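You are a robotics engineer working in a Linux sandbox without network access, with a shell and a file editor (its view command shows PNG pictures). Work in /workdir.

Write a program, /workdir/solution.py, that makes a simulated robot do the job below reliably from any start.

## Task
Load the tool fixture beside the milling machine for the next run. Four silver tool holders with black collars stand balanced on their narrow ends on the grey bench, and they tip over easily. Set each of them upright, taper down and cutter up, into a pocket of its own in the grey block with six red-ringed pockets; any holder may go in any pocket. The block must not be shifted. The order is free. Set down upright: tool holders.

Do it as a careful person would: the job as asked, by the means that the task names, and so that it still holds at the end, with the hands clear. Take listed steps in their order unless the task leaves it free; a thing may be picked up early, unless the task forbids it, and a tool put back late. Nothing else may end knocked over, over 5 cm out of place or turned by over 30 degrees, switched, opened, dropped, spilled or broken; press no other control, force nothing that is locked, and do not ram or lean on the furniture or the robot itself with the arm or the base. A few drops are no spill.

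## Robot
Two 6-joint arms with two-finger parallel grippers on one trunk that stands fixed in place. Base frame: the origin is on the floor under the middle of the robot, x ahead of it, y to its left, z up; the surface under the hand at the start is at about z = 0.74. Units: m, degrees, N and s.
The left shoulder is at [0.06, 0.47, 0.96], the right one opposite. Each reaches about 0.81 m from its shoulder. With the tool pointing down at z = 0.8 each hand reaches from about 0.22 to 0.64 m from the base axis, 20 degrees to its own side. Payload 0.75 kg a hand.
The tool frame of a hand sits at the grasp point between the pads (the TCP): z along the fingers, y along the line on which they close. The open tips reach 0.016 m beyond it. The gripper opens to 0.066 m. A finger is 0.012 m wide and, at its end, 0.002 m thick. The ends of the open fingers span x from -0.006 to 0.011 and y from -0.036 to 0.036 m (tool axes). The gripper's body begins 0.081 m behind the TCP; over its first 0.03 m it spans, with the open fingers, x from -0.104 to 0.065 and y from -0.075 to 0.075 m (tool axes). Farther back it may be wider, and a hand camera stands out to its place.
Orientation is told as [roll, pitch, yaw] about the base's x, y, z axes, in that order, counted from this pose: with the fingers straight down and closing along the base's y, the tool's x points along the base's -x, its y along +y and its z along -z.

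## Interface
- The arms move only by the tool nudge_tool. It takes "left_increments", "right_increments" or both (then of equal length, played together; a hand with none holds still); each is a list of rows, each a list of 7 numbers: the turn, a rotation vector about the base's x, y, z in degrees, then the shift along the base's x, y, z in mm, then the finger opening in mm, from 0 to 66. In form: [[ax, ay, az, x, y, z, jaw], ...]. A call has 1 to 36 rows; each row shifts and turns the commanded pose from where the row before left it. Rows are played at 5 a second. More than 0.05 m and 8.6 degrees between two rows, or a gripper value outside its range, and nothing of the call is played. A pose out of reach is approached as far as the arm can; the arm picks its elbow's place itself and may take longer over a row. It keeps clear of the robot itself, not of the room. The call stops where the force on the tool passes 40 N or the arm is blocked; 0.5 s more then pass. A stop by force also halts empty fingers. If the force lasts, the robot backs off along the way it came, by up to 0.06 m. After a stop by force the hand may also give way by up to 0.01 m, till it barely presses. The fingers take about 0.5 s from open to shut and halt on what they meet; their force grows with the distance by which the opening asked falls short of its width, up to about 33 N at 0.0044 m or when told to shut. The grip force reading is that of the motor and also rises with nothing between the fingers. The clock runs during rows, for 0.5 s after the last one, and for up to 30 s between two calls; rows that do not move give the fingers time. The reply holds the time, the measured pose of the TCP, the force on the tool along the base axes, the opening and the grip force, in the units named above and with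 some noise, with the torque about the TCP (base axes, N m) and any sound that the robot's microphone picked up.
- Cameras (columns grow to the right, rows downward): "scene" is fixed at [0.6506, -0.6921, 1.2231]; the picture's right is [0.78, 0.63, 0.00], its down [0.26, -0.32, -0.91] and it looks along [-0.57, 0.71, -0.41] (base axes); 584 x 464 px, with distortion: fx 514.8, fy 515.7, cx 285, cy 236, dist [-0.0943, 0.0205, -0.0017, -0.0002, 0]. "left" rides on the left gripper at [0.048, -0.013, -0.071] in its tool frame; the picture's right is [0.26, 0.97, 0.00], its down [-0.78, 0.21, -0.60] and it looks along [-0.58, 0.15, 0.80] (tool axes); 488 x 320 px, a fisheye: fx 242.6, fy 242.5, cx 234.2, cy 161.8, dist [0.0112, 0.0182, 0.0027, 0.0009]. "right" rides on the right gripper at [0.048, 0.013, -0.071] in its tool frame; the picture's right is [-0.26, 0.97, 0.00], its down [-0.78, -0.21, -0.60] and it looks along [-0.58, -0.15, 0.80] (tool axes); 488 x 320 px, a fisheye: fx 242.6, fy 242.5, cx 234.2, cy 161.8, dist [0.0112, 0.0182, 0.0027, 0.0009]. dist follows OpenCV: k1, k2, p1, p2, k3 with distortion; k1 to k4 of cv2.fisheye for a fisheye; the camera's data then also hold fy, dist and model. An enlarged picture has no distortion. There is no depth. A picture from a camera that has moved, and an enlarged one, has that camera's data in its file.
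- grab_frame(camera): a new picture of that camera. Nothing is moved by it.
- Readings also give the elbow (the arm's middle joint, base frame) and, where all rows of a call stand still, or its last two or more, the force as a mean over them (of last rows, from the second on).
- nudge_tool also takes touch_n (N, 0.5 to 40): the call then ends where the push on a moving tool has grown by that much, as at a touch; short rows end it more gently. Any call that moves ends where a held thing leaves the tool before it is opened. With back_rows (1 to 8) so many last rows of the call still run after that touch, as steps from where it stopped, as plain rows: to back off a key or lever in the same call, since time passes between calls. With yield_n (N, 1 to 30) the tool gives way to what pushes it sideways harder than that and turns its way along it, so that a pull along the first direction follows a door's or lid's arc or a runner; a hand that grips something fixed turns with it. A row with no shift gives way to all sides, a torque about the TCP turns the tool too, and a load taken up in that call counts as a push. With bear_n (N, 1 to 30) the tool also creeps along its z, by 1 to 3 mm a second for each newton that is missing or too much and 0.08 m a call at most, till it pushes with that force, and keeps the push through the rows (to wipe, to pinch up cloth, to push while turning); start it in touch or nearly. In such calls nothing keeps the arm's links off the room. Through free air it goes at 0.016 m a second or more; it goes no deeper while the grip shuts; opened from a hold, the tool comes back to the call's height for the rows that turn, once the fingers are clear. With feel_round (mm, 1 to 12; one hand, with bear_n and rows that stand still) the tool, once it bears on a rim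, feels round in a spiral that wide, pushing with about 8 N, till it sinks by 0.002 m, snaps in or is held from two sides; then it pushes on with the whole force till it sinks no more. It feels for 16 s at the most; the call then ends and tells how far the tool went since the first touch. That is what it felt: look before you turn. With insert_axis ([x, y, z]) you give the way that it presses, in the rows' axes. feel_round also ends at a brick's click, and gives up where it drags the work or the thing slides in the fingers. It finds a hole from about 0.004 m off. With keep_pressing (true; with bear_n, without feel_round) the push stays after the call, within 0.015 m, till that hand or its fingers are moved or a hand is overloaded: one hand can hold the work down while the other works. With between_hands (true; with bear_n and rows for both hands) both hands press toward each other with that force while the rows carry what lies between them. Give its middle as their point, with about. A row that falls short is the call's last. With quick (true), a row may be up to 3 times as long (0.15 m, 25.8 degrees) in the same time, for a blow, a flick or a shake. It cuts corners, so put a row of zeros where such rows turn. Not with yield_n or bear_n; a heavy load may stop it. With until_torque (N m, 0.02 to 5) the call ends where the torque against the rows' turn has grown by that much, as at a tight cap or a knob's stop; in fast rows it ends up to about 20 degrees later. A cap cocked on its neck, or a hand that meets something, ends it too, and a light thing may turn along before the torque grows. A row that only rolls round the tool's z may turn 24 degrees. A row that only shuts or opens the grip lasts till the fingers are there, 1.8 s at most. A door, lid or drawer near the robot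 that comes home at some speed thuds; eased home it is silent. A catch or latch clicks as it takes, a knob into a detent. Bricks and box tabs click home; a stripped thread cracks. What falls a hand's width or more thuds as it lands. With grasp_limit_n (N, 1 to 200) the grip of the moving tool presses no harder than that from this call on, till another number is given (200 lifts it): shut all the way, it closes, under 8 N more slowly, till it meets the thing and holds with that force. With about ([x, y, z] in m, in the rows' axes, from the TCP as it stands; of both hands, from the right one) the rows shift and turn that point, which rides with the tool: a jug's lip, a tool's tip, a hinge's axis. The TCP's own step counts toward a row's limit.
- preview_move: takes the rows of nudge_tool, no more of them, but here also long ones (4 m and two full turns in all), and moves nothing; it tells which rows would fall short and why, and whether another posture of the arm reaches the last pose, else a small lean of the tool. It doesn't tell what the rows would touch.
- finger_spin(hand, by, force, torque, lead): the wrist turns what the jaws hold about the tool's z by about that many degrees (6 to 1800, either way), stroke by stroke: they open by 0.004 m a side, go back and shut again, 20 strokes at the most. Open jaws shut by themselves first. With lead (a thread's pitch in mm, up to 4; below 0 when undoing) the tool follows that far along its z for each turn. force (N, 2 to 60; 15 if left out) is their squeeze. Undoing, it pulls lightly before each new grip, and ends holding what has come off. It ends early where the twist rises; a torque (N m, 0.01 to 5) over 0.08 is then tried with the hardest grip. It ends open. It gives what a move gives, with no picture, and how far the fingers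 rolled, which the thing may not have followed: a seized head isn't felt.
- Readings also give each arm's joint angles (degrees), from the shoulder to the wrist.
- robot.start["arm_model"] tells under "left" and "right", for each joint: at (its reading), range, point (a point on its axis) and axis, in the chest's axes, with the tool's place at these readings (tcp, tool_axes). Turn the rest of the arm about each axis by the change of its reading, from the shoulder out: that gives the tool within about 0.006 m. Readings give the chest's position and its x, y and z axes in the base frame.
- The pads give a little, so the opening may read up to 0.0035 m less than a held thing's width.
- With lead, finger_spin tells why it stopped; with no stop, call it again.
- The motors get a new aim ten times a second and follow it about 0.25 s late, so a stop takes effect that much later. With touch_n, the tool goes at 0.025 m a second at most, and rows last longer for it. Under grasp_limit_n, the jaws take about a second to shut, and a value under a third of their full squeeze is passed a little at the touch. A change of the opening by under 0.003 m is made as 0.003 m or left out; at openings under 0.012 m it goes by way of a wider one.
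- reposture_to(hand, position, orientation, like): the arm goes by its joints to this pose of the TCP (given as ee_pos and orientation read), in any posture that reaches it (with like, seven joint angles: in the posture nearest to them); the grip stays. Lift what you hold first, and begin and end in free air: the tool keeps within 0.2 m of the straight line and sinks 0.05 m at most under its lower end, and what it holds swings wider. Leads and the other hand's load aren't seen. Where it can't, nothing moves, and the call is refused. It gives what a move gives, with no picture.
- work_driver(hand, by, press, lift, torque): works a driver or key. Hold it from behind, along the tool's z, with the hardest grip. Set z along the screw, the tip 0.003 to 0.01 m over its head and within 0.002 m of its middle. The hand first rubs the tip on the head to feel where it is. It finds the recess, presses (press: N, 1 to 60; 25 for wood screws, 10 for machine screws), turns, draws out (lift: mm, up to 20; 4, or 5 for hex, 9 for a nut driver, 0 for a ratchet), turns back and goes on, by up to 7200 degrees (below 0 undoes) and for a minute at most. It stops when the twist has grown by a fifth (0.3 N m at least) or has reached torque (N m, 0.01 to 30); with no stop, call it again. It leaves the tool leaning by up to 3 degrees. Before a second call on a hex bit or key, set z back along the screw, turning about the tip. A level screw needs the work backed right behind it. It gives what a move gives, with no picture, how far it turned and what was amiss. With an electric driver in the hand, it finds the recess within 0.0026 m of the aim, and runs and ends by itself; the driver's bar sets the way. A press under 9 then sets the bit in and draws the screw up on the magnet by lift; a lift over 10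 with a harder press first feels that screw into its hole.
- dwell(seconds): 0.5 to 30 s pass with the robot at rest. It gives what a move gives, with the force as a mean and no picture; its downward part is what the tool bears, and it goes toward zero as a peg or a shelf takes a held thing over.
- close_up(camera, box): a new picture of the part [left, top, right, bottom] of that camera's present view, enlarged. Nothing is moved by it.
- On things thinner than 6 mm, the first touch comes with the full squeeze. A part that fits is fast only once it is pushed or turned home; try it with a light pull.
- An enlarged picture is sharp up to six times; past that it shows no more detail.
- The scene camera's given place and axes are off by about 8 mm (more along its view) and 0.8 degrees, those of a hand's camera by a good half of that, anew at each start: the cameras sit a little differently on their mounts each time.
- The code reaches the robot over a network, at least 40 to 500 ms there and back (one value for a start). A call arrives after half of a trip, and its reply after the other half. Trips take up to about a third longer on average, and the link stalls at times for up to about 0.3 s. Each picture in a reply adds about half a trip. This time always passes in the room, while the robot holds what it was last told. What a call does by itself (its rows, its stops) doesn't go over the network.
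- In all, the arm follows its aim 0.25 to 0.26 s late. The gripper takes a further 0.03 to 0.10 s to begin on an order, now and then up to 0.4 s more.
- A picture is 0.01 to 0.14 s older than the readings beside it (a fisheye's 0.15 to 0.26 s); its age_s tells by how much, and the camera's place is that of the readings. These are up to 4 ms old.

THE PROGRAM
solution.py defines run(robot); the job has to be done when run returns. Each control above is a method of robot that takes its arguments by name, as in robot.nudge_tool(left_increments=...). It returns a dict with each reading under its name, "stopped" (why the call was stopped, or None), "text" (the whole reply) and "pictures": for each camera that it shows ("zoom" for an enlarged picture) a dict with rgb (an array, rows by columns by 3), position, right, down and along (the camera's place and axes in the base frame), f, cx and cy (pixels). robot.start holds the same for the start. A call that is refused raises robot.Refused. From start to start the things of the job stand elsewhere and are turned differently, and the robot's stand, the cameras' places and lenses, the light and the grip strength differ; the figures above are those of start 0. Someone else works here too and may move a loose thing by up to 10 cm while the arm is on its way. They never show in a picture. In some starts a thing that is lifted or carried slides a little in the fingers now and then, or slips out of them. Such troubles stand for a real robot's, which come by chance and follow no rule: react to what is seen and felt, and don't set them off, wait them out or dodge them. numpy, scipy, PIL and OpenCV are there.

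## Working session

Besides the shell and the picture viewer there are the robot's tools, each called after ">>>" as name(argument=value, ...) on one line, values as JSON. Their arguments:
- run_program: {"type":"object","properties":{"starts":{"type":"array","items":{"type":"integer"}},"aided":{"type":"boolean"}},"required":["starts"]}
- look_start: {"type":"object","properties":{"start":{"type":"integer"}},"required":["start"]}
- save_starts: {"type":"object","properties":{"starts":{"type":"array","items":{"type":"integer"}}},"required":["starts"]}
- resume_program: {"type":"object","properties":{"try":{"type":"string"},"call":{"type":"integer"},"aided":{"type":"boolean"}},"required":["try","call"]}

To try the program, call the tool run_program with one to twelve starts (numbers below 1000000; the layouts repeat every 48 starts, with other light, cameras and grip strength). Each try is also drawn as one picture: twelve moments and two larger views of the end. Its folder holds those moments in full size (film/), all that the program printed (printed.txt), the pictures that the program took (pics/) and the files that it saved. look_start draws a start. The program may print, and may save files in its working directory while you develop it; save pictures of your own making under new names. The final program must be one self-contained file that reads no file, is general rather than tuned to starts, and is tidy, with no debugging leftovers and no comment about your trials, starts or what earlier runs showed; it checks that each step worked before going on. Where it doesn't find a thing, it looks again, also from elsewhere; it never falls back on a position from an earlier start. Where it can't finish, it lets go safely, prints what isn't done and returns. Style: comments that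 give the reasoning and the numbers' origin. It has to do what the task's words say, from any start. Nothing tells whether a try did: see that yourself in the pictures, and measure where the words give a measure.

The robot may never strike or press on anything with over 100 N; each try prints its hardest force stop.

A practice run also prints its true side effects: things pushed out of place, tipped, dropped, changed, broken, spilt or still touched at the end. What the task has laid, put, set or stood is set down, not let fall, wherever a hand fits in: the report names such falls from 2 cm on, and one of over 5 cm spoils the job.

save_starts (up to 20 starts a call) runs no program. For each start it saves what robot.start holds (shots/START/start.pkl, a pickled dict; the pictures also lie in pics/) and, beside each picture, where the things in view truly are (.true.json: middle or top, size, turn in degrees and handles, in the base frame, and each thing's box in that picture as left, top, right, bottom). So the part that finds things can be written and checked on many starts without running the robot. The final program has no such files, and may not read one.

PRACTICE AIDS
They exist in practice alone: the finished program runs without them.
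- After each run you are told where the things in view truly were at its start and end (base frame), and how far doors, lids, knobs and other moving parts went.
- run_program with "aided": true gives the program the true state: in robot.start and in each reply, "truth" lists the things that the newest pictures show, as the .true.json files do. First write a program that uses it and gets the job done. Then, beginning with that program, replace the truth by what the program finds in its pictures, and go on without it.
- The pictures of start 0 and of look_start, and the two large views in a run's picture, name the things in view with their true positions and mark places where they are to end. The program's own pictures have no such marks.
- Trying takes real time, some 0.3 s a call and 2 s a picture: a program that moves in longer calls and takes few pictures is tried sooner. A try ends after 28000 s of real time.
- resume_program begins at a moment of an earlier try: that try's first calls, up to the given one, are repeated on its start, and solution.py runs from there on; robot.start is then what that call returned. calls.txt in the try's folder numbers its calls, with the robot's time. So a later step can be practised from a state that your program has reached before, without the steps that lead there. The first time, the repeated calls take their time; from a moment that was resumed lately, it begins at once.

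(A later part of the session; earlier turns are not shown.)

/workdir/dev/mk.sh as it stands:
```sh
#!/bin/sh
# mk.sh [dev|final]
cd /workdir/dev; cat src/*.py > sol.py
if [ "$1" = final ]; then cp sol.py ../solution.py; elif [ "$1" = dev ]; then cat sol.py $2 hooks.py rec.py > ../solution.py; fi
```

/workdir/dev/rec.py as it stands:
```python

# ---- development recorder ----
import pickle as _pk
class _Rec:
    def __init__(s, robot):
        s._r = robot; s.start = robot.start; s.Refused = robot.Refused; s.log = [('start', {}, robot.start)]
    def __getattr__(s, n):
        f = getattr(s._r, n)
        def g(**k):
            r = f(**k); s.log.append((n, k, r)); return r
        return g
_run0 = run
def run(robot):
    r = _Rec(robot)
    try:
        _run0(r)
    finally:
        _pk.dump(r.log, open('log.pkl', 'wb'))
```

```bash
cd /workdir/dev; ./mk.sh final; cat ../solution.py | sed -n 1,700p
```

```text
"""Sets four tool holders upright into the pockets of the rack.

Seeing: the known outlines of the rack, the holders and the fingers are fitted
to the edges in the pictures. One Kalman filter turns these fits into the places
of the things and the errors of the cameras and of the arms' joint readings.

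Planning: an arm reaches far pockets only with its tool tilted outward, so a
search picks the order, the arm, the tilt and the pockets that leave most room.

Moving: the hand is steered by the filter's pose, with the joints' friction made
up for. Every grasp, lift and seating is checked before the next step.

Units: m, radians and N; a pose is a 4 x 4 matrix.
"""
import collections
import contextlib
import functools
import heapq
import itertools

import cv2
import numpy as np
from scipy.spatial import ConvexHull
from scipy.spatial.transform import Rotation

MM, DEG = 0.001, np.pi / 180
UP = np.array([0.0, 0.0, 1.0])
BENCH = 0.74                              # given with the task
WORK_AREA = ((0.13, 0.68), (-0.62, 0.5))  # x and y of the bench that the arms reach
HOLDER_COUNT = 4

# The rack, measured in enlarged pictures: 2 x 3 rings that touch each other,
# flush with its top. Its frame lies in the middle of the rings' upper faces.
RACK_HEIGHT, RACK_HALF = 70 * MM, np.array([100, 110]) * MM
RING_OUTER, RING_INNER, RING_DEPTH = 34.9 * MM, 17 * MM, 22 * MM
POCKETS = np.array([[x, y, 0] for x in (-35, 35) for y in (-70, 0, 70)]) * MM

# A holder, measured likewise, as (height, radius): pull stud, taper, flange, black
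# neck, black nut, and the thickest cutter. Its frame lies in the middle of the nut.
PROFILE = np.array([
    (-119, 5.5), (-113, 5.5), (-109, 3.5), (-99.6, 3.5), (-99.5, 8.8), (-53.1, 15.9), (-53, 23),
    (-35, 23), (-34.9, 13), (-9.1, 13), (-9, 16), (9, 16), (13, 5), (43, 5)]) * MM
FOOT, FLANGE_UNDERSIDE, FLANGE, NUT, CUTTER = np.array([-119, -53, -42, 0, 38]) * MM
WIDTH = {FLANGE: 46 * MM, NUT: 32 * MM, CUTTER: 10 * MM}
# Balls (height, radius) that cover a holder, for clearances and lines of sight.
BALLS = np.array([(-113, 7), (-97, 10), (-79, 13), (-63, 16), (-44, 24), (-21, 15), (0, 18),
                  (19, 7), (29, 7), (39, 7)]) * MM
JAW_OPEN = 66 * MM


# ---------------------------------------------------------------- geometry

def unit(v):
    return v / np.maximum(np.linalg.norm(v, axis=-1, keepdims=True), 1e-12)


def spin(axis, angle):
    """Rotation matrices about the x, y or z axis (0, 1, 2)."""
    turn = np.zeros(np.shape(angle) + (3, 3))
    i, j = (axis + 1) % 3, (axis + 2) % 3
    turn[..., axis, axis] = 1
    turn[..., i, i] = turn[..., j, j] = np.cos(angle)
    turn[..., j, i] = np.sin(angle)
    turn[..., i, j] = -turn[..., j, i]
    return turn


def pose(turn=np.eye(3), place=(0, 0, 0)):
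    out = np.zeros(np.broadcast_shapes(np.shape(turn)[:-2], np.shape(place)[:-1]) + (4, 4))
    out[..., :3, :3], out[..., :3, 3], out[..., 3, 3] = turn, place, 1
    return out


def shift(place):
    return pose(place=place)


def inverse(frame):
    return np.linalg.inv(frame)


def apply(frame, points):
    """Points (n x 3) carried by one pose or by a stack of poses."""
    return points @ np.swapaxes(frame[..., :3, :3], -1, -2) + frame[..., None, :3, 3]


def from_vector(v):
    """The pose for six numbers: a shift and a rotation vector."""
    return pose(Rotation.from_rotvec(v[..., 3:]).as_matrix(), v[..., :3])


def to_vector(frame):
    turn = Rotation.from_matrix(frame[..., :3, :3]).as_rotvec()
    return np.concatenate([frame[..., :3, 3], turn], -1)


def on_axis(frame, heights):
    """The points at these heights on a frame's z axis."""
    return apply(frame, np.outer(heights, UP))


def lean(frame):
    """The angle between a frame's z axis and the vertical."""
    return np.arccos(np.clip(frame[..., 2, 2], -1, 1))


def wrap(angle):
    return (angle + np.pi) % (2 * np.pi) - np.pi


class Solid:
    """A convex body, given by its corners in mm."""

    def __init__(self, corners):
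        self.corners = np.array(list(corners), float) * MM
        faces = np.unique(ConvexHull(self.corners).equations.round(7), axis=0)
        self.normals, self.offsets = faces[:, :3], faces[:, 3]

    def distance(self, points):
        """Exact before a face, too small (so on the safe side) near an edge."""
        return (points @ self.normals.T + self.offsets).max(-1)

    def hides(self, eye, points):
        start = self.normals @ eye + self.offsets
        rate = (points - eye) @ self.normals.T
        crossing = -start / np.where(rate == 0, 1e-12, rate)
        enters = np.where(rate < 0, crossing, 0).max(-1)
        leaves = np.where(rate >= 0, crossing, 1).min(-1)
        return (enters > 0) & (enters < np.minimum(leaves, 1))


def box(xs, ys, zs):
    return Solid(itertools.product(xs, ys, zs))


@functools.lru_cache(maxsize=None)
def gripper_solids(opening_mm):
    """The gripper in its tool frame, from the task's figures and from pictures."""
    solids = [box((-25, 28), (-75, 75), (-112, -70)),      # rails
              box((-35, 35), (-35, 35), (-225, -110)),     # motor and wrist
              box((-120, -30), (-25, 25), (-150, -95)),    # bracket on its back
              box((32, 66), (-32, 32), (-95, -56))]        # hand camera
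    for side in (-1, 1):
        pad = side * (opening_mm / 2 + np.array([0, 3, 5, 26, 42]))
        solids.append(Solid([*itertools.product((-2, 10), pad[:2], [16]),
                             *itertools.product((-22, 22), pad[2:4], [-40])]))
        solids.append(box((-28, 31), pad[[1, 4]], (-72, -36)))
    return solids


# ---------------------------------------------------------------- pictures

class Picture:
    """One picture, its lens, and the pose that the robot gives for its camera."""

    def __init__(self, camera, data):
        self.camera = camera
        self.rgb = np.asarray(data["rgb"], np.float32)
        axes = np.array([data["right"], data["down"], data["along"]]).T
        self.given_pose = pose(Rotation.from_matrix(axes).as_matrix(), data["position"])
        self.focal = np.array([data["f"], data.get("fy", data["f"])])
        self.centre = np.array([data["cx"], data["cy"]])
        self.model, self.dist = data.get("model"), data.get("dist")
        self.size = np.array(self.rgb.shape[1::-1])

    def project(self, points):
        """Pixels of points given in the camera's frame."""
        k = self.dist
        if self.model == "fisheye":
            off = np.linalg.norm(points[..., :2], axis=-1, keepdims=True) + 1e-12
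            angle = np.arctan2(off, points[..., 2:])
            gain = np.polyval([*k[3::-1], 1], angle * angle)
            return points[..., :2] * (angle * gain / off) * self.focal + self.centre
        flat = points[..., :2] / np.maximum(points[..., 2:], 1e-4)
        if k is not None:
            x, y = flat[..., 0], flat[..., 1]
            r2 = np.minimum(x * x + y * y, 1)  # the polynomial holds within the view only
            gain = 1 + r2 * (k[0] + r2 * (k[1] + r2 * k[4]))
            gain = gain + 2 * (k[2] * y + k[3] * x) * (r2 < 1)
            flat = np.stack([x * gain + k[3] * r2, y * gain + k[2] * r2], -1)
        return flat * self.focal + self.centre

    def contains(self, pixels, border=4):
        return ((pixels > border) & (pixels < self.size - 1 - border)).all(-1)

    def darkness(self):
        """Minus the log of the brightness: its differences don't depend on the light."""
        return -np.log(cv2.GaussianBlur(self.rgb.mean(-1), (0, 0), 0.6) + 10)

    def redness(self):
        """The log of the brightness of what is red, and lowest on all else: the rings'
        lit faces stand out in it from their own walls as well as from the grey."""
        red, green, blue = np.moveaxis(cv2.GaussianBlur(self.rgb, (0, 0), 0.6), -1, 0)
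        excess = red - green - 2 * np.maximum(green - blue, 0)  # orange doesn't count
        return np.log(np.clip((excess - 3) / (0.15 * red + 1) - 0.4, 0, 1) * self.rgb.mean(-1) + 40)


def sample(image, pixels):
    """Values of an image at a two-dimensional array of pixels; NaN outside it."""
    pixels = np.clip(pixels, -9, 9999).astype(np.float32)
    return np.concatenate([  # remap takes at most 32767 rows at a time
        cv2.remap(image, pixels[i:i + 30000], None, cv2.INTER_LINEAR,
                  borderMode=cv2.BORDER_CONSTANT, borderValue=(np.nan,) * 3)
        for i in range(0, len(pixels), 30000)] or [pixels[..., 0]])


# ---------------------------------------------------------------- outlines
# An outline is an array with a row per edge point: its place, the edge's
# direction, a step across the edge to the outside, and 1 where the inside is
# known to be the darker (or redder) side, else 0.

def outline_rows(points, along, outward, signed):
    return np.column_stack([*np.broadcast_arrays(points, along, outward),
                            np.full(len(points), float(signed))])


def step_across(rows, eye, length):
    """Makes the outward steps square to the line of sight, and this long."""
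    across = unit(np.cross(rows[:, 3:6], rows[:, :3] - eye))
    rows[:, 6:9] = length * across * np.sign((across * rows[:, 6:9]).sum(-1, keepdims=True))
    return rows


def circle(count, start=0.0):
    return spin(2, start + np.arange(count) * 2 * np.pi / count)[:, :, 0]


def rack_outline(eye):
    """The rims of the rings, which are the same from wherever the eye is."""
    out = circle(24, 7.5 * DEG)
    rows = np.concatenate([
        outline_rows(middle + out * radius, np.cross(UP, out), out * step, True)
        for middle in POCKETS for radius, step in ((RING_OUTER, 6 * MM), (RING_INNER, -8 * MM))])
    # No edge shows where two rings touch.
    second = np.sort(np.linalg.norm(rows[:, None, :3] - POCKETS, axis=-1))[:, 1]
    return rows[second > RING_OUTER + 6 * MM]


def overturned_rack_outline(eye):
    """A rack that lies on its top shows the rings' other faces, between its two side walls."""
    rows = rack_outline(eye)
    for side in (-1, 1):
        wall = box((70 * side, 100 * side), (-110, 110), (0, (RACK_HEIGHT - RING_DEPTH) / MM))
        rows = rows[~wall.hides(eye, rows[:, :3])]
    return rows


def holder_outline(eye):
    """The rims and the side lines of a holder that can be seen from the eye."""
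    bearing, away = np.arctan2(eye[1], eye[0]), np.hypot(eye[0], eye[1])
    parts = []
    # Rims: height, radius, and which way along the axis is outside.
    for height, radius, face in ((9, 16, 1), (-9, 16, -1), (-34.8, 13, -1), (-35, 23, 1),
                                 (-41, 23, 1), (-47, 23, 1), (-53, 23, -1), (-99.5, 8.8, -1)):
        out = circle(2 * round(radius * (1.2 if height in (9, -34.8) else 0.7)), bearing)
        points = (out * radius + UP * height) * MM
        front = ((eye - points) * out).sum(-1) > 0
        skyline = front != (face * (eye[2] - height * MM) > 0)
        rim = functools.partial(outline_rows, points, np.cross(UP, out))
        if height == 9:     # from a low angle the nut's cone rises over its far rim
            parts.append(rim(out + UP, True)[skyline & (eye[2] - height * MM > 0.4 * away)])
            parts.append(rim(UP, True)[front])
        elif height == -9:  # before the black neck the black nut shows no edge
            parts.append(rim(out - UP, True)[skyline & (np.abs(out @ out[0]) < 0.7)])
        elif radius == 13:  # the neck's foot: black above it, the flange below
            parts.append(rim(-UP, True)[front])
        else:
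            parts.append(rim(out + UP * face, False)[front | (height in (-35, -53))])
    # Side lines: their two ends, the number of points, black inside. The neck
    # bears a white label, so either of its sides may be the darker one.
    for low, high, count, black in ((-7.5, 7.5, 8, True), (-32, -11, 8, False),
                                    (-40, -36, 2, False), (-52, -48, 2, False),
                                    (-97, -57, 12, False), (-108, -101, 3, False),
                                    (-118, -114, 2, False)):
        heights = np.linspace(low, high, count) * MM
        radii = np.interp(heights, *PROFILE.T)
        slope = (radii[-1] - radii[0]) / (heights[-1] - heights[0])
        grazing = (radii[0] + slope * (eye[2] - heights[0])) / max(away, 1e-6)
        if abs(grazing) < 0.8:
            for side in (-1, 1):
                out = circle(1, bearing + side * np.arccos(grazing))
                points = out * radii[:, None] + np.outer(heights, UP)
                parts.append(outline_rows(points, UP + slope * out, out, black))
    rows = np.concatenate(parts)
    # Walk from each point toward the eye, to drop those behind the holder itself.
    walk = rows[:, None, :3] + (unit(eye - rows[:, :3])[:, None]
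                                * np.arange(2, 130, 3)[:, None] * MM)
    within = np.interp(walk[..., 2], *PROFILE.T, left=0, right=0) - 0.2 * MM
    behind = (np.hypot(walk[..., 0], walk[..., 1]) < within).any(-1)
    return step_across(rows[~behind], eye, 2.5 * MM)


def finger_outline(eye):
    """The ends of the open fingers (tool frame), as measured in hand pictures."""
    parts = []
    for side in (-1, 1):
        for start, end, count, outward in (
                ((7.5, 0, 14.5), (0.6, 0, 14.5), 6, (0, -1, 0)),          # tip
                ((-1.5, 0.2, 12.5), (-14.9, 3.8, -25.5), 14, (0, -1, 0)),  # far side of the pad
                ((9.2, 2.6, 13), (15.1, 14.4, -15.5), 14, (1, 0, 1))):     # back
            mirror = np.array([1, side, 1])
            points = (np.linspace(start, end, count) * MM + [0, JAW_OPEN / 2, 0]) * mirror
            parts.append(outline_rows(points, unit(points[-1] - points[0]), outward * mirror, True))
    return step_across(np.concatenate(parts), eye, 1.5 * MM)


# ---------------------------------------------------------------- matching

def contrast(picture, rows, frames, red):
    """How well an outline's edges show (at most 1), for poses in the camera's frame."""
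    image = picture.redness if red else picture.darkness
    deep, close, outer = (
        sample(image, picture.project(apply(frames, rows[:, :3] + way * rows[:, 6:9])))
        for way in (-1, -0.35, 1))
    signed = rows[:, 9] > 0
    inner = np.where(signed, np.maximum(deep, close), close)  # a label leaves little black
    # A step of a third in brightness is a full edge. Edges of either sign are
    # common in clutter and count for half at the most.
    step = np.clip(np.nan_to_num(inner - outer) * 3, -1, 1)
    score = np.where(signed, step, np.minimum(np.abs(step), 0.5))
    return score.sum(-1) / np.where(signed, 1, 0.5).sum()


def find_edges(picture, rows, frame, red, reach):
    """Seeks an edge within reach (pixels) across each point of an outline.

    Returns where it lies, its normal, and whether there is one."""
    here, ahead, outside = (picture.project(apply(frame, rows[:, :3] + step))
                            for step in (0, rows[:, 3:6] * 1e-4, rows[:, 6:9] * 0.05))
< truncated lines 332-426 >
...turn self.state[self.blocks[key]]

    def reset(self, key, sigma):
        if key not in self.blocks:
            self.blocks[key] = len(self.state) + np.arange(6)
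            self.state = np.pad(self.state, (0, 6))
            self.covariance = np.pad(self.covariance, (0, 6))
        block = self.blocks[key]
        self.state[block] = self.covariance[block] = self.covariance[:, block] = 0
        self.loosen(key, sigma)

    def loosen(self, key, sigma):
        self.covariance[self.blocks[key], self.blocks[key]] += np.square(sigma)

    def forget(self, key):
        keep = np.delete(np.arange(len(self.state)), self.blocks.pop(key))
        self.state, self.covariance = self.state[keep], self.covariance[np.ix_(keep, keep)]
        self.blocks = {name: 6 * i + np.arange(6) for i, name in enumerate(self.blocks)}

    def linearise(self, predict, keys, about):
        """The predicted pose as an offset from about, and its slopes by the state."""
        columns = np.concatenate([self.blocks[key] for key in keys])
        frames = [predict()]
        for column in columns:
            self.state[column] += 1e-6
            frames.append(predict())
            self.state[column] -= 1e-6
        offsets = to_vector(inverse(about) @ np.array(frames))
        slopes = np.zeros((6, len(self.state)))
        slopes[:, columns] = (offsets[1:] - offsets[0]).T / 1e-6
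        return offsets[0], slopes

    def update(self, predict, keys, fit, noise):
        """Takes in a fit, which may well leave some directions open."""
        before = self.state.copy()
        for _ in range(3):
            offset, slopes = self.linearise(predict, keys, fit.frame)
            offset = offset + slopes @ (before - self.state)
            spread = slopes @ self.covariance @ slopes.T + noise
            gain = self.covariance @ slopes.T @ np.linalg.inv(np.eye(6) + fit.weight @ spread)
            self.state = before + gain @ (fit.pull - fit.weight @ offset)
        self.covariance -= gain @ fit.weight @ slopes @ self.covariance
        self.covariance = (self.covariance + self.covariance.T) / 2


# ---------------------------------------------------------------- arms

class Trouble(Exception):
    """A step didn't work."""


class Arm:
    """One arm. Its six angles are: the bearing of its plane, the rise of the upper
    arm, the bend of the elbow, and the roll, bend and roll of the wrist."""

    TOOL_AXES = spin(1, 90 * DEG)  # the tool's z lies along the last link
    # arm_model's ranges in these terms, less a margin. The elbow keeps from full
    # stretch and the wrist from straight, where small steps need wide swings.
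    LOWEST = np.array([-150, 12, 28, -135, 14, -160]) * DEG
    HIGHEST = np.array([150, 135, 150, 135, 120, 160]) * DEG

    def __init__(self, robot, side, estimate):
        self.robot, self.side, self.estimate = robot, side, estimate
        start, model = robot.start, robot.start["arm_model"][side]
        points = np.array([model["point"][i] for i in (1, 3, 5)] + [model["tcp"]])
        self.lengths = np.linalg.norm(np.diff(points, axis=0), axis=1)
        self.shoulder = points[0] + np.round(start["chest position"], 3)
        self.read(start)
        self.camera_mount = inverse(self.forward(self.angles)) @ Picture(
            side, start["pictures"][side]).given_pose
        self.jaw, self.load = JAW_OPEN, 0.0
        self.start_afresh()
        self.fingers = Thing(finger_outline)
        self.fingers.arm = self
        estimate.reset(self.fingers, np.zeros(6))

    def forward(self, angles):
        """The tool poses for joint angles."""
        q = np.moveaxis(angles, -1, 0)
        upper = spin(2, q[0]) @ spin(1, -q[1])
        fore = upper @ spin(1, q[2])
        hand = fore @ spin(0, q[3]) @ spin(1, q[4]) @ spin(0, q[5])
        reach = np.stack([link[..., 0] for link in (upper, fore, hand)], -1) @ self.lengths
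        return pose(hand @ self.TOOL_AXES, self.shoulder + reach)

    def backward(self, tool):
        """The angles for tool poses; out of reach, the elbow comes out straight."""
        upper, fore, hand = self.lengths
        wrist = tool[..., :3, 3] - hand * tool[..., :3, 2] - self.shoulder
        span = np.linalg.norm(wrist, axis=-1)
        bearing = np.arctan2(wrist[..., 1], wrist[..., 0])
        bend = np.arccos(np.clip((span ** 2 - upper ** 2 - fore ** 2) / (2 * upper * fore), -1, 1))
        rise = np.arcsin(wrist[..., 2] / span) + np.arctan2(fore * np.sin(bend),
                                                            upper + fore * np.cos(bend))
        rest = spin(1, rise - bend) @ spin(2, -bearing) @ tool[..., :3, :3] @ self.TOOL_AXES.T
        return np.stack([bearing, rise, bend, np.arctan2(rest[..., 1, 0], -rest[..., 2, 0]),
                         np.arccos(np.clip(rest[..., 0, 0], -1, 1)),
                         np.arctan2(rest[..., 0, 1], rest[..., 0, 2])], -1)

    def offsets(self):
        """By how much the joints' true angles exceed their readings."""
        return self.estimate[self.side, "joints"] + self.load * self.estimate[self.side, "sag"]

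    def tool(self):
        """Where the tool truly is."""
        return self.forward(self.angles + self.offsets())

    def gripped(self):
        """The part of a holder on which the fingers have closed, told by its width."""
        return min(WIDTH, key=lambda part: abs(WIDTH[part] - self.opening))

    def link_balls(self):
        """Balls (x, y, z, radius) that cover the upper arm and the forearm."""
        upper = spin(2, self.angles[0]) @ spin(1, -self.angles[1])
        elbow = self.shoulder + self.lengths[0] * upper[:, 0]
        wrist = on_axis(self.tool(), [-self.lengths[2]])[0]
        middles = np.vstack([np.linspace(self.shoulder, elbow, 6, endpoint=False),
                             np.linspace(elbow, wrist, 7)])
        return np.column_stack([middles, np.full(len(middles), 0.05)])

    def margin(self, tools, loaded=False):
        """How far (as an angle) the arm stays within its limits at these poses."""
        angles = self.backward(tools) - self.offsets()
        margins = [np.minimum(angles - self.LOWEST, self.HIGHEST - angles).min(-1)]
        if loaded or self.load:
            # Measured with a holder in hand: the shoulder stalls once the middle of the hand
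            # is 0.6 m out, and friction reads as 40 N if the elbow bends under 35 degrees.
            lever = tools[..., :2, 3] - tools[..., :2, 2] * self.lengths[2] / 2 - self.shoulder[:2]
            margins += [6 * (0.588 - np.linalg.norm(lever, axis=-1)), angles[..., 2] - 36 * DEG]
        return np.min(margins, axis=0)

    def read(self, reply):
        turn = Rotation.from_euler("xyz", reply[self.side + "_orientation"], degrees=True)
        self.angles = self.backward(pose(turn.as_matrix() @ spin(1, np.pi),
                                         reply[self.side + "_ee_pos"]))
        self.opening = reply[self.side + "_gripper_width"]

    def start_afresh(self):
        """Counts the aims from the present pose, under which the arm has already sunk."""
        self.aim = self.angles.copy()
        self.lag = np.concatenate([sigmas((0, 0, -5), (0, 0.6, 0)),
                                   np.array([0, -0.47, -0.94, 0, -0.1, 0]) * DEG, np.ones(12)])
        self.lag_covariance = np.diag(np.concatenate([
            sigmas(2, (1, 0.3, 0.2)), np.full(6, 0.2 * DEG), np.full(12, 0.15)]) ** 2)

    def lag_terms(self, angles, way, load):
        """The matrix that turns self.lag into how far each joint trails its aim.

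        The terms: an offset of the commanded pose, one of each joint, friction against
        the way a joint last moved, and its yielding to the weight of the hand and of
        a holder. Their sizes are fitted to readings; self.lag refines them."""
        heights = self.forward(angles + np.vstack([np.zeros(6), np.eye(6) * 1e-5]))[:, 2]
        slopes = (heights[1:] - heights[0]) / 1e-5
        to_tool, to_wrist = slopes[:, 3], slopes[:, 3] - self.lengths[2] * slopes[:, 2]  # levers
        friction = [0.15, 0.3, 0.26, 0.12, 0.23, 0.2] + np.abs(to_wrist) * [0, 2, 0.6, 0, 0, 0]
        weight = to_wrist * [0, 3.9, -2.8, 0, 0, 0] + load * to_tool * [0, 1, 0.8, 4.7, 1.3, 0]
        moves = np.hstack([np.eye(6)[:, :3] @ self.forward(angles)[:3, :3], np.eye(6)[:, 3:]])
        offset = (self.backward(self.forward(angles) @ from_vector(moves * 1e-5)) - angles) / 1e-5
        return np.hstack([offset.T, np.eye(6),
                          np.diag(way * friction * DEG), np.diag(weight * DEG)])

    def follow(self, tools, step, load=None):
        """Takes the tool through closely spaced true poses, by step (m) a row."""
        middle, edge = (self.lag_terms(self.angles, way, self.load) @ self.lag for way in (0, 1))
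        way = np.clip((self.aim - self.angles - middle) / (edge - middle), -1, 1)
        self.load = self.load if load is None else load
        path = self.paced(np.vstack([self.angles, self.backward(tools) - self.offsets()]), step)
        # Each joint's aim leads it by its friction, on the side to which it moves.
        aims, run = [self.aim], np.zeros(6)
        for last, angles in zip(path, path[1:]):
            change = angles - last
            way = np.clip(way + change / (0.06 * DEG), -1, 1)
            run = np.where(run * change < 0, change, run + change)
            aim = angles + self.lag_terms(angles, way, self.load) @ self.lag
            # These leads reach 40 mm: build them up gently, and keep to a row's limits.
            jump = to_vector(inverse(self.forward(aims[-1])) @ self.forward(aim))
            longest = step + 6 * MM if len(aims) == 1 else 47 * MM
            rows = int(max(np.linalg.norm(jump[:3]) / longest,
                           np.linalg.norm(jump[3:]) / (8 * DEG))) + 1
            aims.extend(np.linspace(aims[-1], aim, rows + 1)[1:])
        self.send(aims[1:] + aims[-1:], [self.jaw] * len(aims))
        self.learn_lag(way, np.abs(run) > 0.12 * DEG, np.abs(path[-1] - path[0]).max())

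    def paced(self, path, step):
        """Joint angles row by row along a path, easing in and out."""
        moves = to_vector(inverse(self.forward(path[:-1])) @ self.forward(path[1:]))
        # A row turns the tool by 5 degrees at most (the limit is 8.6), a joint by 8.
        rows = np.max([np.linalg.norm(moves[:, :3], axis=1) / step,
                       np.linalg.norm(moves[:, 3:], axis=1) / (5 * DEG),
                       np.abs(np.diff(path, axis=0)).max(1) / (8 * DEG)], axis=0)
        # In a stretched arm friction alone reads as over 30 N, close to the stop at 40.
        rows *= np.interp(path[1:, 2], (40 * DEG, 70 * DEG), (2, 1))
        rows = np.concatenate([[0], np.cumsum(rows + 1e-9)])
        speeds = np.convolve(np.ones(int(np.ceil(rows[-1]))), np.ones(3 if rows[-1] > 1 else 1))
        times = np.concatenate([[0], np.cumsum(speeds)]) / speeds.sum() * rows[-1]
        return np.stack([np.interp(times, rows, joint) for joint in path.T], -1)

    def learn_lag(self, way, moved, distance):
        """A Kalman step on how far the joints that have moved stopped from their aims."""
        drift = min(0.04 * DEG + 0.005 * distance, 0.2 * DEG)  # of the joints' offsets
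        self.lag_covariance[6:12, 6:12] += np.eye(6) * drift ** 2
        terms = self.lag_terms(self.angles, way, self.load)
        noise = np.diag(np.where(moved, 0.08 * DEG, 2 * DEG) ** 2)
        spread = terms @ self.lag_covariance @ terms.T + noise
        gain = self.lag_covariance @ terms.T @ np.linalg.inv(spread)
        self.lag += gain @ (self.aim - self.angles - terms @ self.lag)
        self.lag_covariance -= gain @ terms @ self.lag_covariance
        self.lag[12:] = np.clip(self.lag[12:], 0.5, 1.5)

    def send(self, aims, jaws):
        """Plays joint aims and openings as rows, 36 to a call."""
        for first in range(0, len(aims), 36):
            chunk = np.vstack([self.aim, *aims[first:first + 36]])
            frames = self.forward(chunk)
            turns = Rotation.from_matrix(frames[1:, :3, :3] @ frames[:-1, :3, :3].swapaxes(1, 2))
            rows = np.column_stack([turns.as_rotvec(degrees=True),
                                    np.diff(frames[:, :3, 3], axis=0) / MM,
                                    np.round(np.array(jaws[first:first + 36]) / MM, 1)])
            reply = self.robot.nudge_tool(**{self.side + "_increments": rows.tolist()})
            self.read(reply)
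            self.aim, self.jaw = chunk[-1], rows[-1, 6] * MM
            if reply["stopped"]:
                self.start_afresh()
                raise Trouble(f"the {self.side} arm was stopped: {reply['stopped']}")

    def grip(self, *openings):
        """Moves the fingers through these openings, a row each, with the arm still."""
        self.send([self.aim] * len(openings), openings)

    def line(self, target, step, load=None):
        """A straight move; load (0 or 1) is whether the hand bears a holder from now on."""
        way = straight(self.tool(), target)
        if self.margin(way).min() < min(self.margin(self.tool()), 0) - 8 * DEG:
            raise Trouble(f"a straight move is out of the {self.side} arm's reach")
        self.follow(way, step, load)

    def settle(self, target, within, tries=3, point=(0, 0, 0)):
        """Corrects the pose until a point of the tool is in place; tells what is left."""
        for left in range(tries, -1, -1):
            miss = np.linalg.norm((self.tool() - target) @ [*point, 1])
            if miss < within or not left:
                return miss
            self.line(target, 6 * MM)


def straight(start, end, count=12):
    """Poses on the straight way between two poses, without the first."""
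    move = to_vector(inverse(start) @ end)
    return start @ from_vector(np.outer(np.linspace(0, 1, count + 1)[1:], move))


# ---------------------------------------------------------------- the cell

# How loosely a holder is known when it is first found, in its own axes.
STANDING, SEATED = sigmas((10, 10, 0.5), (0.1, 0.1, 0)), sigmas(2, (1.5, 1.5, 0))
LYING, PROPPED = sigmas((3, 8, 8), (8, 4, 0)), sigmas(12, (10, 10, 0))


class Cell:
    """What is known of the rack, the holders and the arms, and the looking for it."""

    def __init__(self, robot):
        self.robot, self.estimate = robot, Filter()
        self.arms = {side: Arm(robot, side, self.estimate) for side in ("left", "right")}
        self.overview = Picture("scene", robot.start["pictures"]["scene"])
        self.rack, self.holders = None, []
        self.bench_span = [0.39, 0.43]  # its known x; at first about the middle of the reach
        self.failures = []              # the tool poses at which steps have failed
        self.start_over()

    def start_over(self):
        """Forgets all that has been seen."""
        for thing in filter(None, [self.rack, *self.holders]):
            self.estimate.forget(thing)
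        self.rack, self.holders = None, []
```

```bash
cd /workdir; grep -n -i -B3 -A3 "clear way" runs/024_start128/printed.txt | head -40
```

```text
1:the left arm has no clear way.
2-All holders sit upright in their pockets.
```

```bash
cd /workdir; sed -n 330,428p solution.py; echo ......; sed -n 700,1050p solution.py
```

```text
    here, ahead, outside = (picture.project(apply(frame, rows[:, :3] + step))
                            for step in (0, rows[:, 3:6] * 1e-4, rows[:, 6:9] * 0.05))
    normal = unit((ahead - here)[:, ::-1] * [1, -1])
    normal *= np.sign((normal * (outside - here)).sum(-1, keepdims=True))
    offsets = np.arange(-2 * np.ceil(reach) - 3, 2 * np.ceil(reach) + 4) / 2
    line = here[:, None] + offsets[:, None] * normal[:, None]
    sideways = unit(ahead - here)[:, None]  # three lines side by side, against grain
    values = sum(sample(picture.rgb, line + k * sideways) for k in (-1, 0, 1)) / 3
    rise = np.nan_to_num(values[:, 4:] - values[:, :-4])
    level = np.nan_to_num(values).mean((1, 2))[:, None]
    strength = np.sqrt((rise ** 2).mean(-1)) / (2 + 0.03 * level)
    if red:  # of a face's edge and its wall's edge, only the former begins on the face
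        redness = np.nan_to_num(sample(picture.redness, line - normal[:, None]))
        on_face = redness[:, :-4] > np.median(redness[:, 0]) - 0.2
    else:
        strength[(rows[:, 9:] > 0) & (rise.sum(-1) < 0)] *= 0.4
    before, peak, after = strength[:, :-2], strength[:, 1:-1], strength[:, 2:]
    offsets = offsets[3:-3]
    is_edge = (peak > 1) & (peak >= before) & (peak >= after) & (not red or on_face[:, 1:-1])
    merit = is_edge * np.sqrt(np.clip(peak, 0, 6)) * np.exp(-(offsets / reach) ** 2)
    best = np.arange(len(rows)), merit.argmax(-1)
    curve = np.minimum(before[best] - 2 * peak[best] + after[best], -1e-6)
    offset = offsets[best[1]] + np.clip((before[best] - after[best]) / curve / 4, -0.25, 0.25)
    return here + offset[:, None] * normal, normal, is_edge[best]


class Thing:
    """A rack, holder or pair of fingers. Its pose is base times a small correction
    that the filter keeps, counted from the hand or the rack if it is in one."""

    def __init__(self, outline):
        self.outline, self.red = outline, outline in (rack_outline, overturned_rack_outline)
        self.base, self.arm, self.pocket = np.eye(4), None, None


class Fit:
    """A thing's pose in a camera's frame, from an expected pose and its covariance.

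    contrast and share (of the outline's points that lie on an edge) tell how well
    it fits; weight and pull are the normal equations of those edges at that pose."""

    def __init__(self, picture, thing, expected, spread, visible):
        self.frame, self.rows = expected, np.zeros((0, 10))
        self.count, self.contrast, self.share = 0, 0.0, 0.0
        prior = np.linalg.inv(spread)
        pixel = np.linalg.norm(expected[:3, 3]) / picture.focal[0]  # its size at the thing
        # Poses are drawn from the covariance, then from the scatter of the best ones,
        # and are judged by the contrast over ever shorter steps across the edges.
        chance, elite, scatter = np.random.default_rng(0), np.zeros((1, 6)), 2 * spread
        for count, width in ((1500, 1), (500, 1), (400, 0.6), (400, 0.4), (300, 0.25), (300, 0.2)):
            rows = visible(self.frame)
            if len(rows) < 15:
                return
            rows[:, 6:9] *= max(width, pixel / np.linalg.norm(rows[0, 6:9]))
            draws = chance.normal(size=(count, 6)) @ np.linalg.cholesky(scatter).T
            tries = np.vstack([elite, elite[chance.integers(len(elite), size=count)] + draws])
            merit = contrast(picture, rows, expected @ from_vector(tries), thing.red)
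            elite = tries[np.argsort(0.003 * ((tries @ prior) * tries).sum(-1) - merit)[:20]]
            scatter = 0.4 * np.cov(elite.T) + 0.02 * scatter
            self.frame = expected @ from_vector(elite[0])
        for reach_mm, least in ((1.5, 2.5), (1, 2), (1, 1.5), (1, 1.5)):
            reach = max(reach_mm * MM / pixel, least)
            rows = visible(self.frame)
            if len(rows) < 15:
                return
            edges, normal, found = find_edges(picture, rows, self.frame, thing.red, reach)
            for _ in range(3):
                nudged = self.frame @ from_vector(np.vstack([np.zeros(6), np.eye(6) * 1e-5]))
                misses = ((picture.project(apply(nudged, rows[:, :3])) - edges) * normal).sum(-1)
                miss, slope = misses[0], (misses[1:] - misses[0]) / 1e-5
                # Edges are good to half a pixel, but neighbours err alike: at most
                # 40 count as independent. Far ones are likely other things' edges.
                trust = found / (1 + (3 * miss / reach) ** 2) ** 2 * min(1, 40 / len(rows)) / 0.25
                self.weight, self.pull = (slope * trust) @ slope.T, -(slope * trust) @ miss
                offset = to_vector(inverse(expected) @ self.frame)
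                step = np.linalg.solve(self.weight + prior, self.pull - prior @ offset)
                self.frame = self.frame @ from_vector(step)
                self.pull -= self.weight @ step
        self.count, self.rows = len(rows), rows
        self.share = np.mean(found & (np.abs(miss) < reach / 2))
        self.contrast = contrast(picture, rows, self.frame[None], thing.red)[0]


# ---------------------------------------------------------------- estimation

def sigmas(mm, degrees):
    return np.concatenate([np.broadcast_to(mm, 3) * MM, np.broadcast_to(degrees, 3) * DEG])


class Filter:
    """An iterated Kalman filter whose state is made of named blocks of six numbers."""

    def __init__(self):
        self.blocks, self.state, self.covariance = {}, np.zeros(0), np.zeros((0, 0))

    def __getitem__(self, key):
        return self.state[self.blocks[key]]

    def reset(self, key, sigma):
......
        self.rack, self.holders = None, []
        # The sizes of the errors follow the task's figures. Those of the readings act
        # like fixed offsets of the joints, largest in the wrist, and a sag under load.
        self.estimate.reset(("scene", "mount"), sigmas((5, 5, 9), 0.7))
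        for side in self.arms:
            self.estimate.reset((side, "mount"), sigmas((3, 3, 5), 0.35))
            self.estimate.reset((side, "joints"), np.array([0.9, 0.6, 0.6, 2.2, 1.8, 3.0]) * DEG)
            self.estimate.reset((side, "sag"), np.array([0.05, 0.3, 0.3, 0.5, 0.7, 0.5]) * DEG)

    def other_arm(self, arm):
        return next(other for other in self.arms.values() if other is not arm)

    def held_by(self, arm):
        return next((holder for holder in self.holders if holder.arm is arm), None)

    def carrier(self, thing):
        """The frame with which a thing moves."""
        if thing.arm:
            return thing.arm.tool()
        return np.eye(4) if thing.pocket is None else self.where(self.rack)

    def where(self, thing):
        return self.carrier(thing) @ thing.base @ from_vector(self.estimate[thing])

    def others(self, holder):
        """The poses of all holders but this one."""
        return [self.where(other) for other in self.holders if other is not holder]

    def nut(self, holder):
        return self.where(holder)[:3, 3]

    def seats(self):
        """Where a holder is in each pocket: its flange rests on the ring."""
        seats = apply(self.where(self.rack), POCKETS) - UP * FLANGE_UNDERSIDE
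        return np.maximum(seats, [-np.inf, -np.inf, BENCH - FOOT])

    def pocket_at(self, place):
        """The pocket whose hole lies straight under or over a place, if any."""
        misses = np.linalg.norm((self.seats() - place)[:, :2], axis=1)
        return int(misses.argmin()) if misses.min() < RING_INNER - 5 * MM else None

    def barely_held(self, holder):
        """Whether a holder has slid so far that the fingertips no longer reach past its nut."""
        tip = apply(inverse(self.where(holder)) @ holder.arm.tool(), np.array([[8, 0, 16]]) * MM)
        return tip[0, 2] > -8 * MM

    def room_under(self, holder):
        """How far a holder can sink till it rests in a pocket, on the rack or on the bench."""
        balls = balls_of(self.where(holder))
        pocket = self.pocket_at(balls[0, :3])
        if pocket is not None:
            return self.nut(holder)[2] - self.seats()[pocket, 2]
        ground = BENCH + RACK_HEIGHT * (self.beside_rack(balls[:, :3]) < balls[:, 3])
        return (balls[:, 2] - balls[:, 3] - ground).min()

    def put(self, thing, frame, sigma, arm=None, pocket=None):
        """Takes a thing to be at this pose from now on, in a hand or pocket if given."""
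        thing.arm, thing.pocket = arm, pocket
        thing.base = inverse(self.carrier(thing)) @ frame
        self.estimate.reset(thing, sigma)

    def hold(self, holder, arm, nut, axis, sigma):
        """Puts a holder into a hand; its y axis is the line on which the fingers close."""
        across = arm.tool()[:3, 1]
        ahead = unit(np.cross(across, axis))
        turn = np.column_stack([ahead, across, np.cross(ahead, across)])
        self.put(holder, pose(turn, nut), sigma, arm)

    def drop(self, holder):
        self.holders.remove(holder)
        self.estimate.forget(holder)

    def camera(self, name):
        arm = self.arms.get(name)
        given = arm.tool() @ arm.camera_mount if arm else self.overview.given_pose
        return given @ from_vector(self.estimate[name, "mount"])

    def take(self, name):
        """A new picture. A hand camera's pose also tells where its arm has crept to."""
        picture = Picture(name, self.robot.grab_frame(camera=name)["pictures"][name])
        if name in self.arms:
            arm = self.arms[name]
            arm.angles = arm.backward(picture.given_pose @ inverse(arm.camera_mount))
        return picture

    def enlarge(self, thing):
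        """The scene camera's enlarged picture of a thing, if it has that in view."""
        view, (half_x, half_y) = self.overview, RACK_HALF / MM
        around = (box((-half_x, half_x), (-half_y, half_y), (-10, 10)) if thing.red
                  else box((-50, 50), (-50, 50), (-150, 15)))
        corners = apply(inverse(self.camera("scene")) @ self.where(thing), around.corners)
        pixels = view.project(corners)
        low = np.maximum(pixels.min(0) - 14, 0)
        high = np.minimum(pixels.max(0) + 14, view.size - 1)
        if (high - low).min() < 20:
            return None
        reply = self.robot.close_up(camera="scene", box=[int(v) for v in (*low, *high)])
        return Picture("scene", reply["pictures"]["zoom"])

    def in_sight(self, picture, points, thing=None, only_grippers=False):
        """Which points (camera's frame) the arms and the other holders leave in view."""
        camera = self.camera(picture.camera)
        seen = picture.contains(picture.project(points)) & (points[:, 2] > 0)
        if any(thing is arm.fingers for arm in self.arms.values()):
            return seen
        balls = [balls_of(frame) for frame in self.others(thing)]
        for arm in self.arms.values():
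            to_tool, solids = inverse(arm.tool()) @ camera, gripper_solids(round(arm.opening / MM))
            if picture.camera == arm.side:
                solids = solids[-4:]  # of its own hand a camera sees only the fingers
            else:
                balls.append(arm.link_balls())
            for solid in solids:
                seen &= ~solid.hides(to_tool[:3, 3], apply(to_tool, points))
        if only_grippers:
            return seen
        balls = np.vstack(balls)
        middles = apply(inverse(camera), balls[:, :3])
        along = unit(points) @ middles.T
        behind = (along > 0) & (along < np.linalg.norm(points, axis=-1, keepdims=True))
        return seen & ~(behind & ((middles ** 2).sum(-1) - along ** 2 < balls[:, 3] ** 2)).any(-1)

    def match(self, picture, thing):
        """Fits a thing near where it is expected. Returns the fit, and a function
        that hands it to the filter."""
        keys = [thing, (picture.camera, "mount")] + [self.rack] * (thing.pocket is not None)
        for arm in {thing.arm, self.arms.get(picture.camera)} - {None}:
            keys += [(arm.side, "joints"), (arm.side, "sag")]

        def predict():
            return inverse(self.camera(picture.camera)) @ self.where(thing)

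        def visible(frame):
            rows = thing.outline(inverse(frame)[:3, 3])
            seen = self.in_sight(picture, apply(frame, rows[:, :3]), thing)
            if picture.camera in self.arms and not thing.red:
                # A black edge doesn't show before a black finger either: look on past it.
                past = 3 * apply(frame, rows[:, :3] + rows[:, 6:9])
                seen &= (rows[:, 9] == 0) | self.in_sight(picture, past, thing, only_grippers=True)
            return rows[seen]

        expected = predict()
        _, slopes = self.estimate.linearise(predict, keys, expected)
        # What the model leaves out (play in the joints, errors of the shapes): 0.5 mm
        # and 0.2 degrees, and 0.5 % of the range since blur changes apparent sizes.
        sight = np.append(inverse(expected)[:3, 3], np.zeros(3)) * 0.005
        noise = np.diag(sigmas(0.5, 0.2) ** 2) + np.outer(sight, sight)
        spread = slopes @ self.estimate.covariance @ slopes.T + noise
        fit = Fit(picture, thing, expected, spread, visible)
        return fit, functools.partial(self.estimate.update, predict, keys, fit, noise)

    def see(self, picture, thing):
        """Updates a thing from a picture. True if it is there, False if it clearly
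        isn't, and None if the picture doesn't tell."""
        if picture is None:
            return None
        fit, accept = self.match(picture, thing)
        if fit.count < (50 if thing.red else 30):
            return None
        # By chance alone up to 0.45 of an outline's points meet some edge.
        if fit.share > 0.55 and fit.contrast > (0.75 if thing.red else 0.4):
            accept()
            return True
        blurred = np.linalg.norm(fit.frame[:3, 3]) / picture.focal[0] > 2.2 * MM
        absent = fit.share < 0.25 or fit.share + fit.contrast < 0.7
        return False if absent and not blurred else None

    def see_enlarged(self, thing):
        return self.see(self.enlarge(thing), thing)

    def review(self, picture):
        """Updates all things from a picture, and seeks those that are missing or gone."""
        if self.see(picture, self.rack) is False:
            self.find_rack(picture)
        for holder in list(self.holders):
            if not holder.arm and self.see(picture, holder) is False:
                self.drop(holder)
        if len(self.holders) < HOLDER_COUNT:
            self.find_standing(picture)

    def find_rack(self, picture):
        """Seeks the rack, either way up until that is known."""
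        ways = (rack_outline, RACK_HEIGHT), (overturned_rack_outline, RING_DEPTH)
        return any(self.find_rings(picture, outline, BENCH + height) for outline, height in ways
                   if not self.rack or self.rack.outline is outline)

    def find_rings(self, picture, outline, height):
        """Seeks the six rings over the whole bench, in a view as from straight above."""
        to_camera, old = inverse(self.camera(picture.camera)), self.rack
        cell = 3 * MM
        radius = np.hypot(*np.mgrid[-12:13, -12:13]) * cell
        ring, hole = (radius > RING_INNER) & (radius < RING_OUTER), radius < RING_INNER
        pattern = (ring / ring.sum() - 0.7 * hole / hole.sum()).astype(np.float32)
        grid = bench_grid(cell, height)
        red = sample(picture.redness, picture.project(apply(to_camera, grid)))
        rings = cv2.filter2D(np.fmax(red - picture.redness.min(), 0), -1, pattern)
        rings = cv2.dilate(rings, np.ones((3, 3)))  # the view's scale is a little off
        # Half a turn covers all looks. Counted from a known turn, the pockets keep their numbers.
        options, known = [], self.where(old)[:3, :3] if old else np.eye(3)
        for turn in spin(2, np.arange(-90, 90, 3) * DEG) @ known:
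            steps = np.round(POCKETS @ turn.T / cell).astype(int)
            total = sum(np.roll(rings, -step[:2], (0, 1)) for step in steps)
            options.append((total.max(), pose(turn, grid.reshape(-1, 3)[total.argmax()])))
        frame = max(options, key=lambda option: option[0])[1]
        self.rack = Thing(outline)
        self.put(self.rack, frame, sigmas((15, 15, 0.5), (0.1, 0.1, 4)))
        fit, accept = self.match(picture, self.rack)
        # Four rings would also fit a rack that stands one row further on: both ends must show.
        ends = fit.rows[:, 1] / POCKETS[:, 1].max()
        both_ends = min((ends > 0.6).sum(), (ends < -0.6).sum()) > 25
        if both_ends and fit.share > 0.6 and fit.contrast > 0.75:
            accept()
            self.note_bench(self.where(self.rack)[0, 3] - 70 * MM)  # it may overhang a little
            if old:
                self.estimate.forget(old)
            return True
        self.estimate.forget(self.rack)
        self.rack = old
        return False

    def beside_rack(self, points):
        """How far outside the rack's outline points lie, seen from above."""
        rack = self.where(self.rack)
        return (np.abs((points - rack[:3, 3]) @ rack[:3, :2]) - RACK_HALF).max(-1)

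    def places_near(self, picture, cell, height, most):
        """A grid of places. A hand camera sees far ones so blurred that clutter would fit."""
        places = bench_grid(cell, height).reshape(-1, 3)
        away = np.linalg.norm(places - self.camera(picture.camera)[:3, 3], axis=1)
        return places[(away < most) | (picture.camera not in self.arms)]

    def likely_holders(self, picture, places, turns, most):
        """The poses, of all places with all turns, at which a picture looks most like a holder."""
        to_camera = inverse(self.camera(picture.camera))
        # Two quick sieves: the nut is darker than something near it,
        around = np.vstack([np.zeros(3), circle(8) * 35 * MM])
        dark = sample(picture.darkness, picture.project(apply(to_camera, places)[:, None] + around))
        places = places[dark[:, 0] - dark.min(1) > 0.3]
        places = places[self.in_sight(picture, apply(to_camera, places))]
        if not len(places):
            return []
        # and it is dark all across, darker than the flange. Each pose is turned about its
        # axis to face the camera, so that all seen from the same angle share one outline.
        frames = pose(turns, places[:, None]).reshape(-1, 4, 4)
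        views = to_camera @ frames
        nuts = views[:, :3, 3]
        eyes = -np.einsum("nji,nj->ni", views[:, :3, :3], nuts)
        views = views @ pose(spin(2, np.arctan2(eyes[:, 1], eyes[:, 0])))
        probes = np.array([(12, -9, 0), (12, 9, 0), (16, 0, 0),
                           (8, -18, -36), (8, 18, -36), (22, 0, -39)]) * MM
        dark = sample(picture.darkness, picture.project(apply(views, probes)))
        chosen = np.flatnonzero(dark[:, :3].min(1) - np.median(dark[:, 3:], axis=1) > 0.2)
        slant = np.round(np.arccos(unit(eyes[chosen])[:, 2]) / (6 * DEG))
        merit = np.zeros(len(frames))
        for value in np.unique(slant):
            group = chosen[slant == value]
            away = np.median(np.linalg.norm(eyes[group], axis=1))
            rows = holder_outline(spin(1, value * 6 * DEG)[:, 2] * away)
            merit[group] = contrast(picture, rows, views[group], False)
        best = []
        while len(best) < most and merit.max() > 0.35:
            best.append(frames[merit.argmax()])
            apart = np.linalg.norm(np.cross(nuts, unit(nuts[merit.argmax()])), axis=1)
            merit[(apart < 20 * MM) & (frames[:, :3, 2] @ best[-1][:3, 2] > 0.8)] = 0
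        return best

    def find_standing(self, picture):
        """Adds the holders that a picture shows standing on the bench."""
        places = self.places_near(picture, 3 * MM, BENCH - FOOT, 0.6)
        places = places[self.beside_rack(places) > 10 * MM]
        frames = self.likely_holders(picture, places, np.eye(3), 7)
        for holder in self.admit(picture, [(frame, STANDING) for frame in frames]):
            self.note_bench(self.nut(holder)[0])

    def note_bench(self, x):
        """The bench is only taken to reach as far as things are seen to stand on it."""
        self.bench_span = [min(self.bench_span[0], x), max(self.bench_span[1], x)]

    def find_strays(self, picture):
        """Adds the holders that a hand camera's picture shows sitting in a pocket, or fallen."""
        for holder in self.admit(picture, [(seat, SEATED) for seat in shift(self.seats())]):
            self.put(holder, self.where(holder), SEATED, pocket=self.pocket_at(self.nut(holder)))
        guesses, headings = [], spin(2, np.arange(0, 360, 10) * DEG)[:, None]
        # The nut's height and the lean: lying on the bench, propped up, and on top of the rack.
        for height, leans in ((20, [94]), (45, [75]), (80, [55, 94]),
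                              (105, [30, 75]), (140, [20, 50])):
            turns = (headings @ spin(1, np.array(leans) * DEG)).reshape(-1, 3, 3)
            places = self.places_near(picture, 4 * MM, BENCH + height * MM, 0.48)
            places = places[(height < 50) | (self.beside_rack(places) < 60 * MM)]
            guesses += [(frame, LYING if height == 20 else PROPPED)
                        for frame in self.likely_holders(picture, places, turns, 5)]
        self.admit(picture, guesses)

    def admit(self, picture, guesses):
        """Adds holders at these guesses (pose, sigma), the best first, as far as the picture bears
        them out and none is known there yet. Returns them."""
        holder, fits, count = Thing(holder_outline), [], len(self.holders)
        for frame, sigma in guesses:
            self.put(holder, frame, sigma)
            fit = self.match(picture, holder)[0]
            black_edges = fit.rows[:, 9].sum()
            if fit.count > 45 and black_edges > 25 and fit.share > 0.6 and fit.contrast > 0.4:
                found = self.camera(picture.camera) @ fit.frame
                fits.append((fit.share + fit.contrast, frame, sigma, found))
            self.estimate.forget(holder)
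        for _, frame, sigma, found in sorted(fits, key=lambda fit: -fit[0]):
            if len(self.holders) < HOLDER_COUNT and self.is_credible(picture, found):
                holder = Thing(holder_outline)
                self.put(holder, frame, sigma)
                self.holders.append(holder)
                if not self.see(picture, holder):
                    self.drop(holder)
        return self.holders[count:]

    def is_credible(self, picture, frame):
        """Whether a further holder can rest at this pose, and isn't a known one misread."""
        balls, eye = balls_of(frame), self.camera(picture.camera)[:3, 3]
        known = np.reshape([balls_of(self.where(holder)) for holder in self.holders], (-1, 4))
        aside = np.linalg.norm(np.cross(known[:, :3] - eye, unit(frame[:3, 3] - eye)), axis=1)
        apart = np.linalg.norm(balls[:, None, :3] - known[:, :3], axis=-1) - known[:, 3]
        gaps = np.min([balls[:, 2] - BENCH, self.gaps_to_props(balls[:, :3]),
                       apart.min(1, initial=1)], axis=0)
        # Its thin ends can get under things. It lies on its flange, the middle of its weight,
        # or rests on both sides of that; one picture tells its place to about 12 mm.
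        borne = BALLS[gaps < BALLS[:, 1] + 12 * MM, 0] - FLANGE
        rests = not is_fallen(frame) or (np.any(borne < 10 * MM) and np.any(borne > -10 * MM))
        return (rests and gaps[BALLS[:, 1] > 17 * MM].min() > 0
                and np.all(aside > np.maximum(known[:, 3], 12 * MM)))

    def gaps_to_props(self, points):
        """The gaps between points and the rack, or the plate of the robot's stand as measured."""
        gaps = np.maximum(points[..., 0] - 0.175, points[..., 2] - 0.835)
        if self.rack:
            over = points[..., 2] - BENCH - RACK_HEIGHT
            gaps = np.minimum(gaps, np.maximum(self.beside_rack(points), over))
        return gaps


def is_fallen(frame):
    return lean(frame) > 8 * DEG  # it tips at 4 degrees; a pocket lets it lean by less


def bench_grid(cell, height):
    xs, ys = (np.arange(low, high, cell) for low, high in WORK_AREA)
    return np.stack(np.broadcast_arrays(xs[:, None], ys, height), -1)


def balls_of(frame):
    """Balls (x, y, z, radius) that cover a holder at this pose."""
    return np.column_stack([on_axis(frame, BALLS[:, 0]), BALLS[:, 1]])
```

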